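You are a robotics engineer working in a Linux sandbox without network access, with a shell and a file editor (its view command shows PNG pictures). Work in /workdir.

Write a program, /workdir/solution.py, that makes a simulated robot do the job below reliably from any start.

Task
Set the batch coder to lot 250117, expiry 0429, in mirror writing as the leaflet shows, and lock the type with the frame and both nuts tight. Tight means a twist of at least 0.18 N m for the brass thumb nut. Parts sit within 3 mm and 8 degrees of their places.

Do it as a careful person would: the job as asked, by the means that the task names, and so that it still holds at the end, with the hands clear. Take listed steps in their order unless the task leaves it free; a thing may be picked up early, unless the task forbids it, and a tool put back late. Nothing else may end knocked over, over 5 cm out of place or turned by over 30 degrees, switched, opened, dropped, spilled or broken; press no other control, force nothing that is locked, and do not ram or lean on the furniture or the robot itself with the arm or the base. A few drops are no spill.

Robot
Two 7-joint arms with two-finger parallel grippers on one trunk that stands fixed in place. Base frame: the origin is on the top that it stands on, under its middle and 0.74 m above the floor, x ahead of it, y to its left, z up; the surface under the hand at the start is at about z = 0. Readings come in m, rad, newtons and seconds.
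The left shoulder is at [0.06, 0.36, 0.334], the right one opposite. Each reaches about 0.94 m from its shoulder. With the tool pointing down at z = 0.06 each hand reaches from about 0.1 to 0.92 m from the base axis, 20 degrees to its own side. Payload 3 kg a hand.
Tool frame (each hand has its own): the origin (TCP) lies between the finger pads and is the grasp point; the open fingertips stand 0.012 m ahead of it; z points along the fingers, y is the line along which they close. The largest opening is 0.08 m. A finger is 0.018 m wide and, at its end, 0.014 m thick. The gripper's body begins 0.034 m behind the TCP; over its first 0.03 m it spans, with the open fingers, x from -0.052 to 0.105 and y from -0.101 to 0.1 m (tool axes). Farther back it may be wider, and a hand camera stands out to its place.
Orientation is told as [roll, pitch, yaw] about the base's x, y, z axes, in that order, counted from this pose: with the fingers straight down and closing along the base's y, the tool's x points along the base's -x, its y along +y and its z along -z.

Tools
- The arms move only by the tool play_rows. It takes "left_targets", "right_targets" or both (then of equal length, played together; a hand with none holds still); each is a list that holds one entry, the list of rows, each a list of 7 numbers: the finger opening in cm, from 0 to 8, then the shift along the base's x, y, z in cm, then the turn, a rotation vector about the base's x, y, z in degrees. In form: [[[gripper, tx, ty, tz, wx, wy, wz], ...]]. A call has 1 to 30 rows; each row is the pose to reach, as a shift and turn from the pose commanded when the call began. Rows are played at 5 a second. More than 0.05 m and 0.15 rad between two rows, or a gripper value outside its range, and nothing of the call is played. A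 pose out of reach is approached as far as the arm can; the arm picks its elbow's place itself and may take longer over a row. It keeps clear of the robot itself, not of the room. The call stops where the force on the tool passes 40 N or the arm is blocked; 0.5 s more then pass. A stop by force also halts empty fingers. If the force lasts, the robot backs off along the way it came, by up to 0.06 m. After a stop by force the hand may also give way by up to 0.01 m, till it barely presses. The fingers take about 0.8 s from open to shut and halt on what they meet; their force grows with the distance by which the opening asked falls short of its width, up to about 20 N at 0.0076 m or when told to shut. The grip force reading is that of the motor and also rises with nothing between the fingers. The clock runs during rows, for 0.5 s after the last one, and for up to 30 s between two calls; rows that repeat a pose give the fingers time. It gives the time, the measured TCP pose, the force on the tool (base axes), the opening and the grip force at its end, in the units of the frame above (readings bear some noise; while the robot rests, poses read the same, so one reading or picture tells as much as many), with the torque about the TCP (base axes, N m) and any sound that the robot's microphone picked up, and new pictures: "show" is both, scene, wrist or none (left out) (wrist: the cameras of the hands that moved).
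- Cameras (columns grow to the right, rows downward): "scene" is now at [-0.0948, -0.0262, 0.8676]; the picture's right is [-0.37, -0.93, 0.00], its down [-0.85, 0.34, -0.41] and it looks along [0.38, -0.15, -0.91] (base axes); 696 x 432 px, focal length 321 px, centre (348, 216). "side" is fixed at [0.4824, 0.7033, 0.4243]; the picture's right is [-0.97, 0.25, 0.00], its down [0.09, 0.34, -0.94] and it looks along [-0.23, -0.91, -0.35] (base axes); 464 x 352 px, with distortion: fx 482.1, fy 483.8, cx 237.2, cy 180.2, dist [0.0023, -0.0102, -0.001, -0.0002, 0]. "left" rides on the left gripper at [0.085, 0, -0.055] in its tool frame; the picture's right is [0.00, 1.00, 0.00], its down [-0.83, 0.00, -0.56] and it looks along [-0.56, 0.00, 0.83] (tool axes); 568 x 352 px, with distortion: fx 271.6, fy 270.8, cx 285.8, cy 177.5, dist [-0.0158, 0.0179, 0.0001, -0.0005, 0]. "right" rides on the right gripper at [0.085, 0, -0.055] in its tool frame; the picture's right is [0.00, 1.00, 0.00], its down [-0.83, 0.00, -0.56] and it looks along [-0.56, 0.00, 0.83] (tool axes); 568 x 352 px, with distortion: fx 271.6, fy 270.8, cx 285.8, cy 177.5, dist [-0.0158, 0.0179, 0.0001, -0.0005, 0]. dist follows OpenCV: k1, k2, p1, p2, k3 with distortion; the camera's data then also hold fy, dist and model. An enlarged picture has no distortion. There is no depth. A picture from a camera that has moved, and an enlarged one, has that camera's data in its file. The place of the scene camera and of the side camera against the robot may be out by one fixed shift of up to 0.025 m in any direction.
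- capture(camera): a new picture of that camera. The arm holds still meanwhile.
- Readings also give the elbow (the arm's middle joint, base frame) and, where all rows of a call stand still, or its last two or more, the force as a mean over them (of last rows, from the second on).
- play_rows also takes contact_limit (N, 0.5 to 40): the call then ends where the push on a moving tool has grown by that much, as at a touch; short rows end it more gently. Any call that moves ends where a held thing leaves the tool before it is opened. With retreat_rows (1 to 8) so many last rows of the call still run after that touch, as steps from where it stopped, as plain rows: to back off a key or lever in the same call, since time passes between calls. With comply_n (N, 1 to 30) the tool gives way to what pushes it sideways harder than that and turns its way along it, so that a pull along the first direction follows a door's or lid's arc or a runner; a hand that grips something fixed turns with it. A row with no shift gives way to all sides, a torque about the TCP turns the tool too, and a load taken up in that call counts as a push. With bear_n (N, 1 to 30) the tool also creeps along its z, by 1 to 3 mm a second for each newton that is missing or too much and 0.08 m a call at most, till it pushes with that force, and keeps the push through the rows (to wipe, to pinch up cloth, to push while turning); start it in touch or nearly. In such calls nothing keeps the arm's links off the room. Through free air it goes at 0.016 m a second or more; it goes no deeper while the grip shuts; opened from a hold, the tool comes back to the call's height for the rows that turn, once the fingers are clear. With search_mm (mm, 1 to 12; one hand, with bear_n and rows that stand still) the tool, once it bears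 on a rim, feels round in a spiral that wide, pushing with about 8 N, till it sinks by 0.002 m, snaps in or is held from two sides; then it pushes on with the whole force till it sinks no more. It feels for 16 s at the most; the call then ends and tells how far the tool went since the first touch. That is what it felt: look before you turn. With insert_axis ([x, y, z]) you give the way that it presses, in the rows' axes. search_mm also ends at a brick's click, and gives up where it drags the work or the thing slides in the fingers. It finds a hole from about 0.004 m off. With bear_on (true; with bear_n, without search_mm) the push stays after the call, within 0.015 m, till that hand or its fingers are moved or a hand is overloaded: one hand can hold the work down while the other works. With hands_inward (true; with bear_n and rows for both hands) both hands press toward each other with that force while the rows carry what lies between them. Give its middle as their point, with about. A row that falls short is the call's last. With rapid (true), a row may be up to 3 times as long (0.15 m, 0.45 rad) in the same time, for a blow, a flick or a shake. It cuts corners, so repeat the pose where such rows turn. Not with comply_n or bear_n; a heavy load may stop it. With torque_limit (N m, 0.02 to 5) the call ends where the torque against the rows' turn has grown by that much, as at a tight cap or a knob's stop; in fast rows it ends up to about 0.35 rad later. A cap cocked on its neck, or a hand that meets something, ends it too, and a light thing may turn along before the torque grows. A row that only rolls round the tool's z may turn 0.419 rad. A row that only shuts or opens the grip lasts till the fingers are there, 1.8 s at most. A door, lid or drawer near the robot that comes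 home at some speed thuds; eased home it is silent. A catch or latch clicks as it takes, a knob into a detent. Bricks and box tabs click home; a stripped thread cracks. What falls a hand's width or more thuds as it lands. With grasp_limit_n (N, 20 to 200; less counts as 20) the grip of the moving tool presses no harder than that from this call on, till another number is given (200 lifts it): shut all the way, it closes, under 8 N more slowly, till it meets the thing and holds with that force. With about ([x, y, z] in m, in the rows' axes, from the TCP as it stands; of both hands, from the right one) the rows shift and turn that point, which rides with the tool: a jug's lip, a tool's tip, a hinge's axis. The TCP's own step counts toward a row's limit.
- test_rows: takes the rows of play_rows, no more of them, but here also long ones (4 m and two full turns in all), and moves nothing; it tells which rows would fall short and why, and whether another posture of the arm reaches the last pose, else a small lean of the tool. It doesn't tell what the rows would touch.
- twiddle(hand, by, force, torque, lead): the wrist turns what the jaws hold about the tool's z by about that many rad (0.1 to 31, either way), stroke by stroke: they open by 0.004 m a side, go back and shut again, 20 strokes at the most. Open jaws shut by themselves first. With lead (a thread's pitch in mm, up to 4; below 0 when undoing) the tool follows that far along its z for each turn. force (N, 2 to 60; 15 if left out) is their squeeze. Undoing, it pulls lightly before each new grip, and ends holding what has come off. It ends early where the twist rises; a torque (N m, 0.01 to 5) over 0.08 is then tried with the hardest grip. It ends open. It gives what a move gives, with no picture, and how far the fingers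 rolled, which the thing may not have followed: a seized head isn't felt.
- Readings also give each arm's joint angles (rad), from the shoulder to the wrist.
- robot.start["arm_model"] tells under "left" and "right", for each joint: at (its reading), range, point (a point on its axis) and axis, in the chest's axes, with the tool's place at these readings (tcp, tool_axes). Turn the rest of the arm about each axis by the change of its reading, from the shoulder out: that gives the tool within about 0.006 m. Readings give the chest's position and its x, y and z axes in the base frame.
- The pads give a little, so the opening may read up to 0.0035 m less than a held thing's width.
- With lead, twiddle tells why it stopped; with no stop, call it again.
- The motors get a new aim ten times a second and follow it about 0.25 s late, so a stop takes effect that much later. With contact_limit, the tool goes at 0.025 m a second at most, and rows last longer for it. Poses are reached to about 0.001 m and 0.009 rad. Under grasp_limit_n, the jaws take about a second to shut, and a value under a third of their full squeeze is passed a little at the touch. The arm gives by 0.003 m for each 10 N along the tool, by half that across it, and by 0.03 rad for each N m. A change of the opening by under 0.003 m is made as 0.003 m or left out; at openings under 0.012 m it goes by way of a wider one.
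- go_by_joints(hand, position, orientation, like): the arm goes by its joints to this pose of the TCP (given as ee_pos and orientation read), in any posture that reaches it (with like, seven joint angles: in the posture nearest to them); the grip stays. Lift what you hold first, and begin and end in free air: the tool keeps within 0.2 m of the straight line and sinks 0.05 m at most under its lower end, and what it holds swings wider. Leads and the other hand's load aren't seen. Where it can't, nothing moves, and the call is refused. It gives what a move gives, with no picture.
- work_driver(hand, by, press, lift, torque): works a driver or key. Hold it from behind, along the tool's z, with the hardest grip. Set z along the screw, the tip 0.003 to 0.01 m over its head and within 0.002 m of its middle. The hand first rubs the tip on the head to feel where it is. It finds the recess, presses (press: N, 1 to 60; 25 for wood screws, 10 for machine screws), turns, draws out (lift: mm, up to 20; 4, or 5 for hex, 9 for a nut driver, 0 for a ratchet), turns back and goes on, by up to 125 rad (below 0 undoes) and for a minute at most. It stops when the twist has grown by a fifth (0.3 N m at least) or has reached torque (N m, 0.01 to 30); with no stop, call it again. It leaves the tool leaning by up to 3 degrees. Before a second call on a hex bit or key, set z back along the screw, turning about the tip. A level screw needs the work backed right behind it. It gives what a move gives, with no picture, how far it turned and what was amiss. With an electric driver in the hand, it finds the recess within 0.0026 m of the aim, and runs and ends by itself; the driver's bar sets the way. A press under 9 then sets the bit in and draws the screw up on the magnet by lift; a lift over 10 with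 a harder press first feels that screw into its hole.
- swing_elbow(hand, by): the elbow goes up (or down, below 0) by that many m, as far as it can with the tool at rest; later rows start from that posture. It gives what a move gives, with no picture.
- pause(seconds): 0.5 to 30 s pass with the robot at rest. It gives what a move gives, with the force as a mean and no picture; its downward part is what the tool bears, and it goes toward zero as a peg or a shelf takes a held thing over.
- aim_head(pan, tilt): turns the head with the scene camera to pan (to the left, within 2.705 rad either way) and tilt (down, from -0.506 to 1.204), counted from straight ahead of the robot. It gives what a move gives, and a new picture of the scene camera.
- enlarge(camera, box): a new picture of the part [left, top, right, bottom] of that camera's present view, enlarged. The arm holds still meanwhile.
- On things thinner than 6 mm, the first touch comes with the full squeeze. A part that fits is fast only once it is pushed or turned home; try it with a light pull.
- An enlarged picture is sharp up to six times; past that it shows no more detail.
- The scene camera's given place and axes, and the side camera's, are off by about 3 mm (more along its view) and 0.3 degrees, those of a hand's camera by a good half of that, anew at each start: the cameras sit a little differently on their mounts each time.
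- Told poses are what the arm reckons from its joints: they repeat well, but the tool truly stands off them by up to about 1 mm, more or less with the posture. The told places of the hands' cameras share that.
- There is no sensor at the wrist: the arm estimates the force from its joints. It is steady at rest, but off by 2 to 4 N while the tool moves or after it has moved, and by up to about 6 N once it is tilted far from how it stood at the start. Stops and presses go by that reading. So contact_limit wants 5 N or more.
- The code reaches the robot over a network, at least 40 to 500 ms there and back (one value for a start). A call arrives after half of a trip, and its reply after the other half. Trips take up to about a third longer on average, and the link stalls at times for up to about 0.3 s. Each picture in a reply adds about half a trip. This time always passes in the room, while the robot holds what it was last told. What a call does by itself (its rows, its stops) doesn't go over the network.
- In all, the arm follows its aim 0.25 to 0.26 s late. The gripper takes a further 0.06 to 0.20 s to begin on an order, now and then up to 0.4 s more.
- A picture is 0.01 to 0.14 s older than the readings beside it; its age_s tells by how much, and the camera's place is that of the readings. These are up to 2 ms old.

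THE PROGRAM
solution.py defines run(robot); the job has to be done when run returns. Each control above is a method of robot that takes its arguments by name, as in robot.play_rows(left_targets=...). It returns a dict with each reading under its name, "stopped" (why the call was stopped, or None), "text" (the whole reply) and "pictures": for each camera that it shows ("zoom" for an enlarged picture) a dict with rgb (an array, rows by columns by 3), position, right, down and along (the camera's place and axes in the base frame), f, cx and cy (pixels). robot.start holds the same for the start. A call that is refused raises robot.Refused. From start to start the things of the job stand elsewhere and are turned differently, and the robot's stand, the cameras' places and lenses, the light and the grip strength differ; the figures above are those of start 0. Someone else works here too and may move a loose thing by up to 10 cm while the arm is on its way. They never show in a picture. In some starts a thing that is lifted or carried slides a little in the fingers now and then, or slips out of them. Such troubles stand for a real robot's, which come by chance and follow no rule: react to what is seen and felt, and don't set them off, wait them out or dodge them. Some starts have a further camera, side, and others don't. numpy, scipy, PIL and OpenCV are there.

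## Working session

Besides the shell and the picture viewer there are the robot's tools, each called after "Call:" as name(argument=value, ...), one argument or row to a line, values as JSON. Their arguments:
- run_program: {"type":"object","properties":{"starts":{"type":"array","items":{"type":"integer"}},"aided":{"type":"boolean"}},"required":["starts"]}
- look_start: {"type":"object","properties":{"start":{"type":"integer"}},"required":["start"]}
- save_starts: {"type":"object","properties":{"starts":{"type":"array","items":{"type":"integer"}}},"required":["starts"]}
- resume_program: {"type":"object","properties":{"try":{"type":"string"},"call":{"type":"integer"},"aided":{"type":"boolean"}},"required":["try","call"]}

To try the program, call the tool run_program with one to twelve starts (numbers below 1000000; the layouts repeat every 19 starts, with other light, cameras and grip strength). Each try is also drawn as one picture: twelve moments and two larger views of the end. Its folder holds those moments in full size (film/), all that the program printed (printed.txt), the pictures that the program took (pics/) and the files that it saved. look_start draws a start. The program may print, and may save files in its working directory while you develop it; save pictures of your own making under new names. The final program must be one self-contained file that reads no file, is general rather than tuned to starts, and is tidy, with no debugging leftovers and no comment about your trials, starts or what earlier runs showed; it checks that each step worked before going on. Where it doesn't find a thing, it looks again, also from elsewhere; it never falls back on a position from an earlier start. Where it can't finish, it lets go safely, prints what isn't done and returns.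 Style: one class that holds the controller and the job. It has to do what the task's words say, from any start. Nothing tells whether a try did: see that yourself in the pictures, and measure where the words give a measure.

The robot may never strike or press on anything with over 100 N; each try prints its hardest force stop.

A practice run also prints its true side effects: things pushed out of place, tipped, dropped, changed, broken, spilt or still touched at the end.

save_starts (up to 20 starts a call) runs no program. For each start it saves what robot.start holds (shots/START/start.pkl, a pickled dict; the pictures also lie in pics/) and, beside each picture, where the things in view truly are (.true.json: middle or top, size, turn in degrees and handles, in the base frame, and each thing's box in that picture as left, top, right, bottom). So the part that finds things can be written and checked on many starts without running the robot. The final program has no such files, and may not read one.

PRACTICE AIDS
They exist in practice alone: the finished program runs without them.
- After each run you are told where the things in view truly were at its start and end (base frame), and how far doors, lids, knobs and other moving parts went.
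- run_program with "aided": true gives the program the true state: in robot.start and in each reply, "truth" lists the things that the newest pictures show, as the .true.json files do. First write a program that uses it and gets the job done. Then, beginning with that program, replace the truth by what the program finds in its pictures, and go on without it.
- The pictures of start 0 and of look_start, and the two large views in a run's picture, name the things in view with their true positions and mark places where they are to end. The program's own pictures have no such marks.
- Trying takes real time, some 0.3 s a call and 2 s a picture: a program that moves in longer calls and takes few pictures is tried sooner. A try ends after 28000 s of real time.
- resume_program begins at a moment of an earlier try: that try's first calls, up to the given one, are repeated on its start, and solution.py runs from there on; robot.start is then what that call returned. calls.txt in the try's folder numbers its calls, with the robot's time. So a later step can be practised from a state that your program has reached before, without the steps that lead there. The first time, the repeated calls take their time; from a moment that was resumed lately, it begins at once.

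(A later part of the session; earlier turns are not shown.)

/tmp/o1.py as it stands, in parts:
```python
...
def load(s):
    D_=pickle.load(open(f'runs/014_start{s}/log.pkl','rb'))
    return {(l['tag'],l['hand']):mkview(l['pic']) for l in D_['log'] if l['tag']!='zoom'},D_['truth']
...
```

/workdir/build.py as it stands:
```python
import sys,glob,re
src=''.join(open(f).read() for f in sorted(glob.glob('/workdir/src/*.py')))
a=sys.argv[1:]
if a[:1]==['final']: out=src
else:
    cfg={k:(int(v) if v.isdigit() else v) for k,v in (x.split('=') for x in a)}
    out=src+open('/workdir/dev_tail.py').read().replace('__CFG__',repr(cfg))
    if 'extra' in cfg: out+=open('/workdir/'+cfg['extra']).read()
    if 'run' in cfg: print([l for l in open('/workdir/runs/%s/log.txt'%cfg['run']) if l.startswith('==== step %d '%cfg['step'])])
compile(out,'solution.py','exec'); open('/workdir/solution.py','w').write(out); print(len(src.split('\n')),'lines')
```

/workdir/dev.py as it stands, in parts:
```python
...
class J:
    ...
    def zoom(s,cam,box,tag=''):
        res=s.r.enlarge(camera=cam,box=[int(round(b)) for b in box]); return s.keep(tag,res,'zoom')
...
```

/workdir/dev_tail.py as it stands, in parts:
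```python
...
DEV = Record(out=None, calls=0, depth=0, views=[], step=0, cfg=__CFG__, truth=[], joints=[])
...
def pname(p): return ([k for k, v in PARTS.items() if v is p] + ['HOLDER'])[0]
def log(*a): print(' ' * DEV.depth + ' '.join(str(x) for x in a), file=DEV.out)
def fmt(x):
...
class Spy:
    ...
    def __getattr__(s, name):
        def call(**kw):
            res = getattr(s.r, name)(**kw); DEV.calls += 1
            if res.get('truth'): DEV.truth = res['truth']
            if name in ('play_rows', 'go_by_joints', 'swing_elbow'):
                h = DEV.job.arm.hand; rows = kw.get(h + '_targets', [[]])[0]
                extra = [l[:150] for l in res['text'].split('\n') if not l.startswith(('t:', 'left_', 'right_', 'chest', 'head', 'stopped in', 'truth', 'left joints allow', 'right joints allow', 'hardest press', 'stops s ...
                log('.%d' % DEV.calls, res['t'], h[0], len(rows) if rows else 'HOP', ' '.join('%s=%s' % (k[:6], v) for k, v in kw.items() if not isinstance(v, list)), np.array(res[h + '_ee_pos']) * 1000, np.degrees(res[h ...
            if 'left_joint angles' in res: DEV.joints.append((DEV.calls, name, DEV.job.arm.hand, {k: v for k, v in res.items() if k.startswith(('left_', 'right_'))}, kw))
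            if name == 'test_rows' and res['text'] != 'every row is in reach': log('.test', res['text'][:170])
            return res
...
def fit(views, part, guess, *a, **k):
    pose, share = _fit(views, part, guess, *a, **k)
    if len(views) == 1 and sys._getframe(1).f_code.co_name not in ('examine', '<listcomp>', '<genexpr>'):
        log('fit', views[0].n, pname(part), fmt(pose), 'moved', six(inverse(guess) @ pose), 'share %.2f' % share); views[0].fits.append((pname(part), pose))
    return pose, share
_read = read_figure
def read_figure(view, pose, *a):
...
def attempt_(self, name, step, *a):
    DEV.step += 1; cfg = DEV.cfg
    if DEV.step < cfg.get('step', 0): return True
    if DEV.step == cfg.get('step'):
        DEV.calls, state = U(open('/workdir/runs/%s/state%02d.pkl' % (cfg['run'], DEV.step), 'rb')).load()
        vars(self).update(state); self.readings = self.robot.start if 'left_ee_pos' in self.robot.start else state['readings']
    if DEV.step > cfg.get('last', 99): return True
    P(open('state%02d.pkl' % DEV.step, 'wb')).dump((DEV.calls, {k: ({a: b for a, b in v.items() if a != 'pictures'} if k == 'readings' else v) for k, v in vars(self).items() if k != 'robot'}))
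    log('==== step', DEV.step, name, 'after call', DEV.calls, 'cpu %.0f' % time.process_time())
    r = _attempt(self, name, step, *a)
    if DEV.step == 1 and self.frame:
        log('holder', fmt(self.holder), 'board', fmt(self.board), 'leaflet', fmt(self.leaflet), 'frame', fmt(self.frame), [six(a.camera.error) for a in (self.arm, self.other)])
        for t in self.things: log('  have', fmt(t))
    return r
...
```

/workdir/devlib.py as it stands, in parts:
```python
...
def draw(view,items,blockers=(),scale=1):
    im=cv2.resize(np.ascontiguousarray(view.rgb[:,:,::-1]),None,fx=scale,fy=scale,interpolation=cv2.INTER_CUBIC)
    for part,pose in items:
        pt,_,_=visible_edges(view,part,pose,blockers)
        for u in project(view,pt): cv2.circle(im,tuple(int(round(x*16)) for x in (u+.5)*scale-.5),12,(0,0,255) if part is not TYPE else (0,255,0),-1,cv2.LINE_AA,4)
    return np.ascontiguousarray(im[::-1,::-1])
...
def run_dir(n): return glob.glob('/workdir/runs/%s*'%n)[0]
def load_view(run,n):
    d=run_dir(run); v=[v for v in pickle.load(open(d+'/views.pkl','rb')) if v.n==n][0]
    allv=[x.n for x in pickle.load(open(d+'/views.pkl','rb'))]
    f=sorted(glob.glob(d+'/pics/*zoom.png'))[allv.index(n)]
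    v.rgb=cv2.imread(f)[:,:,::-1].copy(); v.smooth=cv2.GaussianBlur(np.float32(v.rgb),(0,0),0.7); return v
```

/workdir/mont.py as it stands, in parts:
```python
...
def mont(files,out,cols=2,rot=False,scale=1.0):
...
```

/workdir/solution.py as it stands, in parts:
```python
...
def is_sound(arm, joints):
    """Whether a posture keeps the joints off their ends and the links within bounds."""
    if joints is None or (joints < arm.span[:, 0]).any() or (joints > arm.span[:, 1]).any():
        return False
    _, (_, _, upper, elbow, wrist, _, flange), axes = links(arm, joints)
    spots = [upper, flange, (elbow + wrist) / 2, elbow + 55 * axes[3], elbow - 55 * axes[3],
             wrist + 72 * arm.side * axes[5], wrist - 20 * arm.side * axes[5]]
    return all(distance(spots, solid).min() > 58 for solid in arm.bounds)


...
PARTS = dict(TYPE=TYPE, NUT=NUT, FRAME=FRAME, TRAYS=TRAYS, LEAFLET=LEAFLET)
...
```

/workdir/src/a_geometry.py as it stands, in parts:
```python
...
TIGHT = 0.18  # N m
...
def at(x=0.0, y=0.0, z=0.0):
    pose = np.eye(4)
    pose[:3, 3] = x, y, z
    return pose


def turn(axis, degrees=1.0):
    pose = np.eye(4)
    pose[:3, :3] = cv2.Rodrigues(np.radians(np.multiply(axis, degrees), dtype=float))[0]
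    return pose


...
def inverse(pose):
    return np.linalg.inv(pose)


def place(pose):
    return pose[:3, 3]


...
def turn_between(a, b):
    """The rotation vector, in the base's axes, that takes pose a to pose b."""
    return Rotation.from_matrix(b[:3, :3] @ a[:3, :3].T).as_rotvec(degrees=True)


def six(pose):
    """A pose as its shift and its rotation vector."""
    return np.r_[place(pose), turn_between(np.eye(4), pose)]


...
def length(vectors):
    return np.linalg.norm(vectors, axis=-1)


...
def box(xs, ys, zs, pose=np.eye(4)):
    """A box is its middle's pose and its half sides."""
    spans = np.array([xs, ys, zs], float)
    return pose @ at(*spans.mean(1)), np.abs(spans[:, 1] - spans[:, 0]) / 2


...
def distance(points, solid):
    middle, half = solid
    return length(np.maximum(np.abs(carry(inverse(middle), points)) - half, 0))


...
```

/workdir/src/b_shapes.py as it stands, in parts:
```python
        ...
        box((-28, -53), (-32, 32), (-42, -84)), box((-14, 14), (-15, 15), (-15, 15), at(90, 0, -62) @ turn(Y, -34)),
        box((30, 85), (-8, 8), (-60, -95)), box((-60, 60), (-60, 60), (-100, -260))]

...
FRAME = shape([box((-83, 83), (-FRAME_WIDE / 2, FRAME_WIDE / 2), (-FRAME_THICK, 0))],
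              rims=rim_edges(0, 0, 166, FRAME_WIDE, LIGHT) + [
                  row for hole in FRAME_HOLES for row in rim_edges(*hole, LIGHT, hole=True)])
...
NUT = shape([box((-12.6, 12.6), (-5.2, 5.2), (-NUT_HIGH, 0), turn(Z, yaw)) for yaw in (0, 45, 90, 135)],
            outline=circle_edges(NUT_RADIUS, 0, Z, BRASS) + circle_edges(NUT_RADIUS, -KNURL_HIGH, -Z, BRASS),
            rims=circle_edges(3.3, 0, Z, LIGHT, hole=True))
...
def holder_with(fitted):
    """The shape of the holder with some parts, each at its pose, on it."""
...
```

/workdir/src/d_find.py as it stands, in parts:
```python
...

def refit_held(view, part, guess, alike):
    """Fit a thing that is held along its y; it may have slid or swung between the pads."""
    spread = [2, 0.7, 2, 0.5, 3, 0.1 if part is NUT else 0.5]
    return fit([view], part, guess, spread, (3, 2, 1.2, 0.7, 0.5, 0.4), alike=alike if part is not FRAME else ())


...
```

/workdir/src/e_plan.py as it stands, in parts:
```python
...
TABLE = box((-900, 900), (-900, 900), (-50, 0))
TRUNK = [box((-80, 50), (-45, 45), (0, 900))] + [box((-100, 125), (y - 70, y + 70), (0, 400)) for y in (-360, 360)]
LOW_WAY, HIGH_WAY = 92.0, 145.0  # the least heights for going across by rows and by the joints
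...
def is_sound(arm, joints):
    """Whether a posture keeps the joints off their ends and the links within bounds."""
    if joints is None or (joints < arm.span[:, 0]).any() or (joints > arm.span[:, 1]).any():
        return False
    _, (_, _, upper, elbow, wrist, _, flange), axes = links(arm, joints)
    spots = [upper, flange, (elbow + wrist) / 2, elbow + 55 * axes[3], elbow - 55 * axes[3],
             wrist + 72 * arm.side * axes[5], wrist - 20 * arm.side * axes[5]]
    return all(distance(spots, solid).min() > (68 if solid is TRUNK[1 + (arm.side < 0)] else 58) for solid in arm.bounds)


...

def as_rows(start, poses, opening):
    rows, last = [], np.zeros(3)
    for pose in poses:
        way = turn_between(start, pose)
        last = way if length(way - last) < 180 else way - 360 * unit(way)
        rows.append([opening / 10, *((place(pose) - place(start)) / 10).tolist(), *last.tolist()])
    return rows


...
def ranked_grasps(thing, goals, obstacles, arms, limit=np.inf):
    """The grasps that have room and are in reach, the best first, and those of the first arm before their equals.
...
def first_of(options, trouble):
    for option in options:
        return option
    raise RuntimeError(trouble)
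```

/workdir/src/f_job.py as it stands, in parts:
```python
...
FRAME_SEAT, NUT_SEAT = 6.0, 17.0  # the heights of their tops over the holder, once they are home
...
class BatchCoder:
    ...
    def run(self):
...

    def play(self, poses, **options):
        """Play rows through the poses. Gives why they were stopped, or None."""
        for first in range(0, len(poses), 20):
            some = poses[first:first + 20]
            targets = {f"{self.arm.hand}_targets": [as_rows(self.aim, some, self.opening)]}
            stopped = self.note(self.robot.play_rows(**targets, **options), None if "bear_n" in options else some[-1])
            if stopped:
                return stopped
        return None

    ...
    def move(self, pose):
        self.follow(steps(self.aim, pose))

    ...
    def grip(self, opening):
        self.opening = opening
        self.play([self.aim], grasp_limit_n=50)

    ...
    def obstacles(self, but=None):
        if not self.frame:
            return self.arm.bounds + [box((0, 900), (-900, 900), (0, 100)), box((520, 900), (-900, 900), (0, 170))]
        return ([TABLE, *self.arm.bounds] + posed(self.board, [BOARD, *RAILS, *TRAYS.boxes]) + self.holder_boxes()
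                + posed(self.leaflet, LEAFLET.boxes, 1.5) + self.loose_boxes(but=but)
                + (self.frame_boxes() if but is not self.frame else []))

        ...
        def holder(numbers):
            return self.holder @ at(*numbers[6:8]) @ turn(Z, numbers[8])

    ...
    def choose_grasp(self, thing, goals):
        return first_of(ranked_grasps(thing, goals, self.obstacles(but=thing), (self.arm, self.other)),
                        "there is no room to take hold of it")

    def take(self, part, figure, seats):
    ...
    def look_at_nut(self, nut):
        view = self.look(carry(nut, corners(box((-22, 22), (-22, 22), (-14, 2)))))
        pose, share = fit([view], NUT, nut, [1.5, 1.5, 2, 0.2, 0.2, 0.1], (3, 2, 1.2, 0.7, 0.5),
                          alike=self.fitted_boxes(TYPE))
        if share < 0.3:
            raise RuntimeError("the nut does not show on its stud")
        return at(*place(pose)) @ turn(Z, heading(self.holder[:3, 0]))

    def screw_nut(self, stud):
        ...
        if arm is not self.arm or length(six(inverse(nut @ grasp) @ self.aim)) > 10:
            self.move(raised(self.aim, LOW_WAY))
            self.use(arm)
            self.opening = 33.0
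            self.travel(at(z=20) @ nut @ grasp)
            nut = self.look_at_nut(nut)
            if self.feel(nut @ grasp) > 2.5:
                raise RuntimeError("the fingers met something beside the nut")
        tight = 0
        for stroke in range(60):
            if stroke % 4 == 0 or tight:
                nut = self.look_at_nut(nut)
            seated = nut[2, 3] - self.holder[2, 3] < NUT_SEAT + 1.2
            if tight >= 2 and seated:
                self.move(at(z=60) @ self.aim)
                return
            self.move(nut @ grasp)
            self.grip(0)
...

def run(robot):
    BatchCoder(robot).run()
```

```bash
cd /workdir && tail -22 runs/012_start14/log.txt | cut -c1-260; grep TURN runs/012_start14/log.txt | sed -n '2,6p' | cut -c1-160; tail -n +24 runs/013_start14/log.txt | cut -c1-140 | head -14
```

```text
shut 433.3 left [323.   54.8  56.7] [  0.11   0.29 -10.08] F [-0.8, -5.7, -1.1] T [0.03, 0.23, -0.07] w 0.0245 33.8  
TURN 25 435.5 left [322.1  54.   56.6] [  0.     0.06 -98.2 ] F [-5.9, -6.7, -0.4] T [-0.08, 0.13, -0.06] w 0.0245 32.9  
open 436.8 left [322.   54.   56.6] [  0.     0.11 -98.09] F [-0.2, -0.1, -1.0] T [0.02, 0.19, -0.06] w 0.0331 0.0  
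move 439.8 left [324.2  57.7  55.8] [ 0.17  0.   -9.97] F [-0.4, 0.7, -2.2] T [-0.07, 0.16, -0.08] w 0.0331 0.0  
shut 440.8 left [323.4  54.8  55.8] [  0.11   0.   -10.2 ] F [-1.7, -5.9, -1.3] T [-0.14, 0.19, -0.05] w 0.0245 32.9  
TURN 26 443.1 left [322.2  53.9  55.5] [  0.     0.11 -98.32] F [-3.5, -8.6, -1.3] T [-0.1, 0.27, -0.07] w 0.0245 33.3  
open 445.0 left [322.2  53.9  55.4] [  0.     0.11 -98.32] F [-1.0, 0.6, -1.1] T [0.03, 0.16, -0.1] w 0.0331 0.0  
move 448.0 left [324.4  58.2  55.9] [ 0.   -0.11 -9.68] F [-0.5, 0.3, -0.6] T [0.04, 0.06, -0.2] w 0.0331 0.0  
shut 449.2 left [323.5  55.2  56.1] [-0.23 -0.11 -9.91] F [-2.6, -6.6, -0.4] T [-0.11, 0.11, -0.2] w 0.0245 33.5  
TURN 27 451.3 left [322.2  54.4  55.8] [ -0.11  -0.34 -97.69] F [-5.1, -10.7, -1.4] T [0.09, 0.35, -0.02] w 0.0245 32.7  
open 452.7 left [322.2  54.3  55.8] [ -0.11  -0.34 -97.8 ] F [1.1, -1.2, -1.3] T [0.23, 0.34, -0.2] w 0.0331 0.2  
move 455.5 left [324.9  58.   56. ] [ 0.29  0.4  -9.8 ] F [-0.8, 0.7, -1.8] T [-0.01, 0.04, -0.08] w 0.0331 0.2  
  look err [-0.75 -1.05 11.83 -0.14  0.02 81.  ] F [-6.28  0.98  5.03  0.1   0.07 -1.32] 0.91 1.0 8
      [([0.322, -0.014, 0.029], -91.0, 0), ([0.323, 0.055, 0.043], -20.0, 0)]
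shut 456.6 left [324.3  54.9  56.1] [ 0.17  0.4  -9.97] F [-1.0, -7.8, -1.2] T [-0.13, 0.05, -0.02] w 0.0245 32.9  
TURN 28 457.6 left [324.   54.6  56.1] [  0.     0.52 -22.57] F [-0.1, 1.7, -0.6] T [-0.12, 0.23, 0.0] w 0.0245 33.0 stopped in row 3 (left hand): the torque grew by the amount asked; the commanded pose is now the measured one ['stopped in row 3 (left hand): t
  look err [-0.98 -1.02 11.86 -0.15  0.06 80.97] F [-6.11  0.97  4.92  0.11  0.05 -1.28] 0.91 1.0 9
      [([0.322, -0.014, 0.029], -91.0, 0), ([0.323, 0.055, 0.043], -34.0, 0)]
open 458.7 left [324.   54.5  56.1] [  0.     0.52 -23.09] F [0.5, 1.3, -1.4] T [-0.08, 0.28, -0.05] w 0.0335 0.1  
move 459.7 left [323.6  55.7  54.8] [ 0.   -0.17 -9.57] F [1.0, 0.9, -1.4] T [0.02, 0.37, -0.07] w 0.0335 0.1  
  look err [-0.74 -1.2  11.9  -0.13 -0.02 80.97] F [-6.16  0.98  5.08  0.12  0.09 -1.28] 0.89 1.0 10
      [([0.322, -0.014, 0.029], -91.0, 0), ([0.323, 0.055, 0.043], -34.0, 0)]
TURN 1 250.1 left [319.4  48.5  60.5] [ -0.11   0.4  -98.43] F [-2.9, -1.7, 0.1] T [0.0, -0.01, -0.08] w 0.0245 32.7  
TURN 2 256.9 left [319.3  48.5  61.6] [  0.11  -0.11 -97.86] F [-2.1, 1.7, 3.5] T [0.11, -0.05, -0.11] w 0.0245 33.0  
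TURN 3 264.8 left [319.6  48.4  60.1] [ -0.11  -0.29 -98.38] F [-2.5, -4.1, 0.2] T [0.05, -0.02, -0.06] w 0.0245 33.3  
TURN 4 271.8 left [319.3  47.9  60.2] [ -0.11   0.29 -98.38] F [-5.1, -1.3, -0.1] T [0.05, 0.04, -0.13] w 0.0241 33.3  
TURN 5 279.0 left [319.4  48.2  59.7] [  0.    -0.11 -98.32] F [-3.0, -1.0, -0.5] T [0.07, 0.17, -0.04] w 0.0241 33.0  
      [([0.322, -0.013, 0.029], -91.0, 0), ([0.323, 0.056, 0.043], -32.0, 0)]
step 14 474.9 left [322.8  55.4  56.5] [  0.     0.17 -54.49] F [-4.6, -8.3, -1.3] T [-0.17, 0.16, 0.26] w 0.0245 33.0  
step 15 476.1 left [322.6  55.6  56.5] [ -0.06   0.29 -57.81] F [-6.5, -8.0, -1.8] T [0.04, -0.18, -0.01] w 0.0248 32.4  
      [([0.322, -0.013, 0.029], -91.0, 0), ([0.323, 0.056, 0.043], -33.0, 0)]
step 16 477.3 left [322.4  56.3  56.2] [ -0.11   0.4  -60.79] F [-7.1, -5.2, 0.5] T [-0.18, 0.12, 0.05] w 0.0248 33.0  
step 17 478.5 left [322.5  56.3  56.3] [ -0.11   0.23 -63.83] F [-6.2, -7.4, -0.8] T [-0.11, 0.1, -0.02] w 0.0248 33.2  
      [([0.322, -0.013, 0.029], -91.0, 0), ([0.323, 0.056, 0.043], -33.0, 0)]
step 18 479.7 left [322.5  56.3  56.3] [ -0.11   0.29 -67.09] F [-5.1, -7.1, -1.0] T [-0.25, 0.33, 0.04] w 0.0248 32.2  
step 19 480.9 left [322.6  56.3  56.3] [ -0.23   0.17 -70.02] F [-7.5, -3.6, -0.2] T [-0.18, 0.06, -0.17] w 0.0245 33.5  
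      [([0.322, -0.013, 0.029], -91.0, 0), ([0.323, 0.056, 0.043], -33.0, 0)]
step 20 482.2 left [322.6  56.6  56.3] [  0.     0.23 -72.59] F [-7.1, -5.1, -0.8] T [-0.07, 0.13, -0.14] w 0.0245 32.5  
step 21 483.3 left [322.7  56.9  56.7] [  0.11   0.52 -75.97] F [-7.9, -5.2, 0.5] T [-0.01, 0.0, -0.09] w 0.0245 33.1  
      [([0.322, -0.013, 0.029], -91.0, 0), ([0.323, 0.056, 0.043], -33.0, 0)]
rel 484.8 left [322.7  56.9  56.6] [  0.11   0.52 -76.09] F [-0.5, -0.3, -1.0] T [-0.03, 0.05, -0.12] w 0.0331 0.1  
```

```bash
cd /workdir && python3 - <<'E'
p='src/e_plan.py'; s=open(p).read()
s=s.replace("""    return all(distance(spots, solid).min() > (68 if solid is TRUNK[1 + (arm.side < 0)] else 58) for solid in arm.bounds)
""","""    return all(distance(spots, solid).min() > 58 for solid in arm.bounds)
""")
s=s.replace("box((-100, 125), (y - 70, y + 70), (0, 400))","box((-100, 133), (y - 76, y + 76), (0, 400))")
s=s.replace('''def as_rows(start, poses, opening):
    rows, last = [], np.zeros(3)
    for pose in poses:
''','''def as_rows(start, poses, openings):
    rows, last = [], np.zeros(3)
    for pose, opening in zip(poses, np.broadcast_to(openings, len(poses)).tolist()):
''')
open(p,'w').write(s)
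p='src/a_geometry.py'; s=open(p).read()
s=s.replace("box((-60, 60), (-60, 60), (-100, -260))","box((-52, 52), (-52, 52), (-100, -260))")
open(p,'w').write(s)
p='src/f_job.py'; s=open(p).read()
s=s.replace('''    def play(self, poses, **options):
        """Play rows through the poses. Gives why they were stopped, or None."""
        for first in range(0, len(poses), 20):
            some = poses[first:first + 20]
            targets = {f"{self.arm.hand}_targets": [as_rows(self.aim, some, self.opening)]}
''','''    def play(self, poses, openings=None, **options):
        """Play rows through the poses. Gives why they were stopped, or None."""
        for first in range(0, len(poses), 30):
            some = poses[first:first + 30]
            targets = {f"{self.arm.hand}_targets": [as_rows(self.aim, some, openings or self.opening)]}
''')
a=s.index("        tight = 0\n"); b=s.index("\n\ndef run(robot)")
s=s[:a]+'''        firm = on_seat = 0
        for _ in range(45):
            nut = self.look_at_nut(nut)
            on_seat = on_seat + 1 if nut[2, 3] - self.holder[2, 3] < NUT_SEAT + 1 else 0
            if on_seat and firm >= 3 or on_seat > 14:
                return self.move(at(z=60) @ self.aim)
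            self.move(nut @ grasp)
            firm = firm + 1 if self.strokes(last - first, 1 if on_seat or firm else 3) else 0
        raise RuntimeError("the nut does not come down")

    def strokes(self, angle, count):
        """Grip, turn, open and go back, so many times. Gives whether the twist passed that of a tight nut."""
        arc = [self.aim @ turn(Z, -share * angle) for share in np.linspace(0, 1, 5)]
        stopped = self.play((arc + arc[::-1]) * count, ([0] * 5 + [self.opening] * 5) * count, torque_limit=1.4 * TIGHT)
        if stopped:
            self.grip(self.opening)
            self.move(arc[0])
        return bool(stopped) and "torque" in stopped
'''+s[b:]
s=s.replace('''        return first_of(ranked_grasps(thing, goals, self.obstacles(but=thing), (self.arm, self.other)),
                        "there is no room to take hold of it")
''','''        for grasp in ranked_grasps(thing, goals, self.obstacles(but=thing), (self.arm, self.other)):
            return grasp
        self.arm.barred, self.other.barred = [], []
        raise RuntimeError("there is no room to take hold of it")
''')
open(p,'w').write(s)
p='src/d_find.py'; s=open(p).read()
p='src/c_fit.py'; s=open(p).read()
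a=s.index("def refit_held"); 
print(s[a:])
E
grep -n "def refit_held" -A6 src/d_find.py; python3 /tmp/t_plan.py | sed 's/np.float64//g' | grep  "NONE\|^0\|^1 "
```

```text
47:def refit_held(view, part, guess, alike):
48-    """Fit a thing that is held along its y; it may have slid or swung between the pads."""
49-    spread = [2, 0.7, 2, 0.5, 3, 0.1 if part is NUT else 0.5]
50-    return fit([view], part, guess, spread, (3, 2, 1.2, 0.7, 0.5, 0.4), alike=alike if part is not FRAME else ())
51-
52-
53-# ---------------------------------------------------------------- finding and reading types and nuts
0 1.7s move wide side(188,-282) l p-19 c17.6; fit frame(435,-70) r p0 c6.8
1 2.7s fit upright(351,388) r p0 c6.8; move wide side(464,102) l p-19 c13.7; move wide side(463,235) l p-20 c14.5; move upright(177,357) r p-20 c12.6; move wide side(287,-269) l p0 c10.1Traceback (most recent call last):
  File "<stdin>", line 59, in <module>
ValueError: substring not found
```

```bash
cd /workdir && python3 - <<'E'
p='src/d_find.py'; s=open(p).read()
a=s.index("def refit_held"); b=s.index("# ---------------------------------------------------------------- finding and reading")
s=s[:a]+'''def refit_held(view, part, guess, alike):
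    """Fit a thing that is held along its y. It may have slid or swung between the pads."""
    def fit_from(start, swing):
        return fit([view], part, start, [2, 0.7, 2, 0.3, swing, 0.1 if part is NUT else 0.5],
                   (3, 2, 1.2, 0.7, 0.5, 0.4), alike=alike if part is not FRAME else ())

    pose, share = fit_from(guess, 3)
    if share < 0.75:
        pose, share = max((fit_from(guess @ at(x, 0, z) @ turn(Y, angle), 4) for x, z, angle in itertools.product(
            (0, -4, 4), (0, -4, -8), (0, -12, 12))), key=lambda item: item[1])
    if part is not FRAME and length(turn_between(guess, pose)) < 2.5:  # too little to be told from the picture
        pose, share = fit_from(at(*place(pose) - place(guess)) @ guess, 0.02)
    return pose, share


'''+s[b:]
open(p,'w').write(s)
p='dev_tail.py'; s=open(p).read()
s=s.replace("sys._getframe(1).f_code.co_name not in ('examine', '<listcomp>', '<genexpr>')","sys._getframe(1).f_code.co_name not in ('examine', '<listcomp>', '<genexpr>', 'fit_from')")
s=s.replace("_read = read_figure","""_refit = refit_held
def refit_held(view, part, guess, alike):
    pose, share = _refit(view, part, guess, alike)
    log('held', view.n, pname(part), fmt(pose), 'moved', six(inverse(guess) @ pose), 'share %.2f' % share); view.fits.append((pname(part), pose))
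    return pose, share
_read = read_figure""")
s=s.replace("        def call(**kw):\n            res = getattr(s.r, name)(**kw); DEV.calls += 1","        def call(**kw):\n            try: res = getattr(s.r, name)(**kw)\n            except s.r.Refused as e:\n                log('.refused', name, str(e)[:150]); raise\n            DEV.calls += 1")
s=s.replace("'cpu %.0f' % time.process_time()","'cpu %.0f' % time.process_time(), time.strftime('%T')")
open(p,'w').write(s)
E
python3 build.py
```

```text
1490 lines
```

Call:
run_program(
  starts=[14,12],
  aided=true,
)

```text
start 14: the program ran to its end; ended at 817 s after 695 calls; force stops 0; side effects: none; picture: runs/021_start14/film.png
truly, at the start (base frame, m): blue type holder middle [0.32, -0.02, 0.029], turned -90.0 degrees; figure zero type middle [0.429, 0.201, 0.021], turned 47.0 degrees; figure zero type middle [0.484, 0.147, 0.021], turned 131.0 degrees; figure one type middle [0.345, 0.149, 0.021], turned -85.0 degrees; figure one type middle [0.206, 0.298, 0.021], turned 27.0 degrees; figure two type middle [0.28, 0.222, 0.021], turned 77.0 degrees; figure two type middle [0.283, 0.293, 0.021], turned 147.0 degrees; figure four type middle [0.483, -0.168, 0.021], turned -113.0 degrees; figure five type middle [0.418, -0.306, 0.021], turned 99.0 degrees; figure seven type middle [0.274, -0.295, 0.021], turned 87.0 degrees; figure nine type middle [0.246, -0.136, 0.021], turned 115.0 degrees; locking frame middle [0.435, -0.02, 0.019], turned -90.0 degrees; brass thumb nut middle [0.396, 0.15, 0.014], turned -90.0 degrees; brass thumb nut middle [0.407, -0.141, 0.014], turned -170.0 degrees; coder leaflet middle [0.625, -0.02, 0.133], turned -90.0 degrees; figure three type middle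 [0.345, -0.189, 0.021], turned -88.0 degrees
truly, at the end (base frame, m): blue type holder middle [0.32, -0.02, 0.029], turned -90.0 degrees; figure zero type middle [0.304, -0.046, 0.037], turned -90.0 degrees; figure zero type middle [0.336, -0.029, 0.037], turned 90.0 degrees; figure one type middle [0.336, -0.012, 0.037], turned -90.0 degrees; figure one type middle [0.336, 0.006, 0.037], turned -89.0 degrees; figure two type middle [0.304, -0.012, 0.037], turned -89.0 degrees; figure two type middle [0.336, -0.063, 0.037], turned -90.0 degrees; figure four type middle [0.304, -0.028, 0.037], turned -90.0 degrees; figure five type middle [0.336, -0.046, 0.037], turned -90.0 degrees; figure seven type middle [0.336, 0.022, 0.037], turned -90.0 degrees; figure nine type middle [0.303, 0.005, 0.037], turned -89.0 degrees; locking frame middle [0.439, 0.266, 0.011], turned -60.0 degrees; brass thumb nut middle [0.396, 0.15, 0.014], turned -90.0 degrees; brass thumb nut middle [0.407, -0.141, 0.014], turned -170.0 degrees
Trouble with type 4, a 1: it does not show in the fingers as it should
Trouble with type 6, a 7: it does not go into its pocket
Trouble with the frame: the holder is not where it was
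Trouble with the frame: the holder is not where it was
Trouble with the frame: the holder is not where it was
Trouble with the frame: the holder is not where it was
Trouble with the frame: the holder is not where it was
Trouble with the frame: the holder is not where it was
Not done: the frame; nut 1; nut 2

start 12: the program ran to its end; ended at 728 s after 554 calls; force stops 0; side effects: none; picture: runs/021_start12/film.png
truly, at the start (base frame, m): blue type holder middle [0.308, 0.028, 0.029], turned -85.0 degrees; figure zero type middle [0.433, 0.276, 0.021], turned 128.0 degrees; figure zero type middle [0.421, -0.13, 0.021], turned 147.0 degrees; figure one type middle [0.448, 0.195, 0.021], turned 54.0 degrees; figure one type middle [0.241, 0.155, 0.021], turned 5.0 degrees; figure two type middle [0.202, 0.192, 0.021], turned 32.0 degrees; figure two type middle [0.205, -0.14, 0.021], turned 85.0 degrees; figure four type middle [0.45, -0.24, 0.021], turned 94.0 degrees; figure five type middle [0.487, -0.272, 0.021], turned 154.0 degrees; figure seven type middle [0.224, -0.228, 0.021], turned -28.0 degrees; figure nine type middle [0.268, -0.328, 0.021], turned -107.0 degrees; locking frame middle [0.435, -0.02, 0.019], turned -90.0 degrees; brass thumb nut middle [0.4, 0.133, 0.014], turned -76.0 degrees; brass thumb nut middle [0.486, -0.135, 0.014], turned 155.0 degrees; coder leaflet middle [0.62, -0.011, 0.133], turned -91.0 degrees; figure three type middle [0.345, -0.189, 0.021], turned -88.0 degrees
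truly, at the end (base frame, m): blue type holder middle [0.308, 0.028, 0.029], turned -85.0 degrees; figure zero type middle [0.325, 0.02, 0.038], turned 95.0 degrees; figure zero type middle [0.294, 0.001, 0.037], turned -85.0 degrees; figure one type middle [0.324, 0.037, 0.038], turned -85.0 degrees; figure one type middle [0.322, 0.054, 0.038], turned -85.0 degrees; figure two type middle [0.328, -0.014, 0.037], turned -85.0 degrees; figure two type middle [0.291, 0.035, 0.038], turned -85.0 degrees; figure four type middle [0.293, 0.018, 0.038], turned -85.0 degrees; figure five type middle [0.327, 0.004, 0.037], turned -85.0 degrees; figure seven type middle [0.321, 0.072, 0.038], turned -85.0 degrees; figure nine type middle [0.29, 0.051, 0.038], turned -85.0 degrees; locking frame middle [0.453, 0.25, 0.011], turned -90.0 degrees; brass thumb nut middle [0.4, 0.133, 0.014], turned -76.0 degrees; brass thumb nut middle [0.486, -0.135, 0.014], turned 155.0 degrees
Trouble with the frame: the holder is not where it was
Trouble with the frame: the holder is not where it was
Trouble with the frame: the holder is not where it was
Trouble with the frame: the holder is not where it was
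Trouble with the frame: the holder is not where it was
Trouble with the frame: the holder is not where it was
Not done: the frame; nut 1; nut 2
```

```bash
cd /workdir; grep "====" runs/021_start14/log.txt runs/021_start12/log.txt | cut -c1-130; cat > st.sh <<'E'
#!/bin/bash
# st.sh run step [lines] [width]
awk -v a="==== step $2 " -v b="==== step $(($2+1)) " 'index($0,a)==1{f=1} index($0,b)==1{f=0} f' /workdir/runs/$1/log.txt | grep -v "^ *> \(find\|choose_grasp\|height_over\|identify\|inspect\|look_at\)\|^ *< inspect" | sed 's/  */ /g; s/\[ /[/g' | cut -c1-${4:-200} | sed -n "${3:-1,60}p"
E
chmod +x st.sh; ./st.sh 021_start12 12 1,22
```

```text
runs/021_start14/log.txt:==== step 1 finding the holder and the frame after call 0 cpu 1 12:50:13
runs/021_start14/log.txt:==== step 2 type 1, a 2 after call 66 cpu 9 12:51:45
runs/021_start14/log.txt:==== step 3 type 2, a 5 after call 91 cpu 10 12:52:59
runs/021_start14/log.txt:==== step 4 type 3, a 0 after call 112 cpu 11 12:53:47
runs/021_start14/log.txt:==== step 5 type 4, a 1 after call 135 cpu 12 12:54:40
runs/021_start14/log.txt:==== step 6 type 5, a 1 after call 210 cpu 16 12:56:49
runs/021_start14/log.txt:==== step 7 type 6, a 7 after call 235 cpu 17 12:58:28
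runs/021_start14/log.txt:==== step 8 type 7, a 0 after call 325 cpu 21 13:04:23
runs/021_start14/log.txt:==== step 9 type 8, a 4 after call 346 cpu 22 13:05:33
runs/021_start14/log.txt:==== step 10 type 9, a 2 after call 384 cpu 23 13:06:47
runs/021_start14/log.txt:==== step 11 type 10, a 9 after call 407 cpu 24 13:07:42
runs/021_start14/log.txt:==== step 12 the frame after call 431 cpu 25 13:08:38
runs/021_start14/log.txt:==== step 13 clearing the hands after call 687 cpu 41 13:14:05
runs/021_start12/log.txt:==== step 1 finding the holder and the frame after call 0 cpu 1 12:50:13
runs/021_start12/log.txt:==== step 2 type 1, a 2 after call 71 cpu 10 12:51:57
runs/021_start12/log.txt:==== step 3 type 2, a 5 after call 94 cpu 11 12:52:42
runs/021_start12/log.txt:==== step 4 type 3, a 0 after call 115 cpu 11 12:53:24
runs/021_start12/log.txt:==== step 5 type 4, a 1 after call 138 cpu 12 12:54:18
runs/021_start12/log.txt:==== step 6 type 5, a 1 after call 159 cpu 13 12:55:07
runs/021_start12/log.txt:==== step 7 type 6, a 7 after call 182 cpu 14 12:55:54
runs/021_start12/log.txt:==== step 8 type 7, a 0 after call 205 cpu 15 12:56:49
runs/021_start12/log.txt:==== step 9 type 8, a 4 after call 230 cpu 16 12:57:56
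runs/021_start12/log.txt:==== step 10 type 9, a 2 after call 251 cpu 17 12:59:19
runs/021_start12/log.txt:==== step 11 type 10, a 9 after call 275 cpu 17 13:00:20
runs/021_start12/log.txt:==== step 12 the frame after call 298 cpu 18 13:01:08
runs/021_start12/log.txt:==== step 13 clearing the hands after call 546 cpu 30 13:07:50
==== step 12 the frame after call 298 cpu 18 13:01:08
< choose_grasp <fit left H[434.8 -20.7 24.3] y-90.2 p0.0 o70 c0.1>
 .300 427.1 l 6 [435. -20.8 87.7] [0. 0.1 -90.2] F [-0.5, -1.1, 0.0] Tz -0.04 w 69.9 0.1 q3 0.3 q7 -34 
 fit 301 FRAME P[434.6 -19.6 19.5] y-90.0 l0.2 moved [-1.04 -0.2 1.64 -0.1 0.09 0.24] share 1.00
< choose_grasp <fit left H[434.6 -19.6 26. ] y-90.0 p0.0 o70 c0.1>
> pick <frame None [434.6 -19.6 19.5] y-90 z60 l0 g8 s0.00> <fit left H[434.6 -19.6 26. ] y-90.0 p0.0 o70 c0.1>
 .304 430.0 l 3 [434.4 -19.2 61.3] [-0.1 0.1 -90.2] F [-0.8, -3.2, 0.1] Tz -0.04 w 69.9 0.0 q3 0.3 q7 -32 
 .306 432.6 l 8 contac=9 [434.6 -19.1 26.4] [-0.1 0.1 -90.2] F [-0.8, -1.3, -0.3] Tz 0.02 w 69.9 0.1 q3 0.3 q7 -30 
 .307 434.3 l 1 grasp_=50 [434.6 -19.1 26.6] [0. 0.1 -90.2] F [-0.6, -1.1, -0.4] Tz 0.0 w 57.3 44.7 q3 0.3 q7 -30 
 .308 435.4 l 1 [434.2 -19.9 60.7] [-0.1 0.1 -90.2] F [-0.9, -0.4, -1.3] Tz 0.01 w 57.3 44.5 q3 0.3 q7 -32 
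< pick True
.310 437.7 l 6 [307.6 28.3 104.5] [0.3 0.1 -84.6] F [-0.8, -1.4, -1.0] Tz -0.05 w 57.3 44.4 q3 0.5 q7 -25 
 held 311 FRAME P[307.3 28.5 97.4] y-84.4 l0.3 moved [-0.02 0.52 -0.72 0.04 -0.02 0.18] share 0.77
 fit 311 HOLDER P[307.3 28.3 31.8] y-84.6 l0.0 moved [0. 0. 0. 0. 0. 0.] share 0.00
 ! RuntimeError('the holder is not where it was')
> recover
 .312 439.1 l 1 [307.7 28.3 104.3] [0.3 0.1 -84.6] F [-0.9, -1.4, -0.9] Tz -0.05 w 57.3 45.3 q3 0.5 q7 -25 
 > put_down
 .314 442.0 l 9 [454.1 250.2 40.7] [-0.2 0. -89.8] F [1.2, -1.1, -0.4] Tz -0.1 w 57.3 44.7 q3 0.1 q7 -66 
 .315 444.1 l 5 contac=7 [453. 250.3 20.4] [-0.3 0. -89.8] F [-0.7, 0.1, -0.8] Tz -0.06 w 57.3 44.6 q3 0.1 q7 -65 row 5 (left hand): the force on the tool changed by as much as was asked; the commande
 > release 69.30 45
 .316 445.7 l 1 grasp_=50 [453. 250.3 20.4] [-0.2 0. -89.8] F [-0.2, -0.7, -0.2] Tz -0.09 w 69.3 0.1 q3 0.1 q7 -65 
```

```bash
cd /workdir && cat > sv.py <<'E'
# sv.py run cols scale n1 n2 ... : montage of views with fits drawn
import sys; from devlib import *; from mont import mont
run=sys.argv[1]; ims=[]
d=run_dir(run); V=pickle.load(open(d+'/views.pkl','rb')); F=sorted(glob.glob(d+'/pics/*zoom.png'))
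for n in sys.argv[4:]:
    plain=n.endswith('p'); n=int(n.rstrip('p'))
    k=[v.n for v in V].index(n); v=V[k]; v.rgb=cv2.imread(F[k-len(V)])[:,:,::-1].copy()
    P=dict(PARTS,HOLDER=holder_with([]))
    im=draw(v,[] if plain else [(P[a],b) for a,b in v.fits],scale=float(sys.argv[3])); cv2.putText(im,str(n),(4,16),0,.6,(0,255,255),2); ims.append(im)
mont(ims,'v/m.png',int(sys.argv[2]))
E
python3 sv.py 021_start12 2 1.1 301 311
```

```text
(no output)
```

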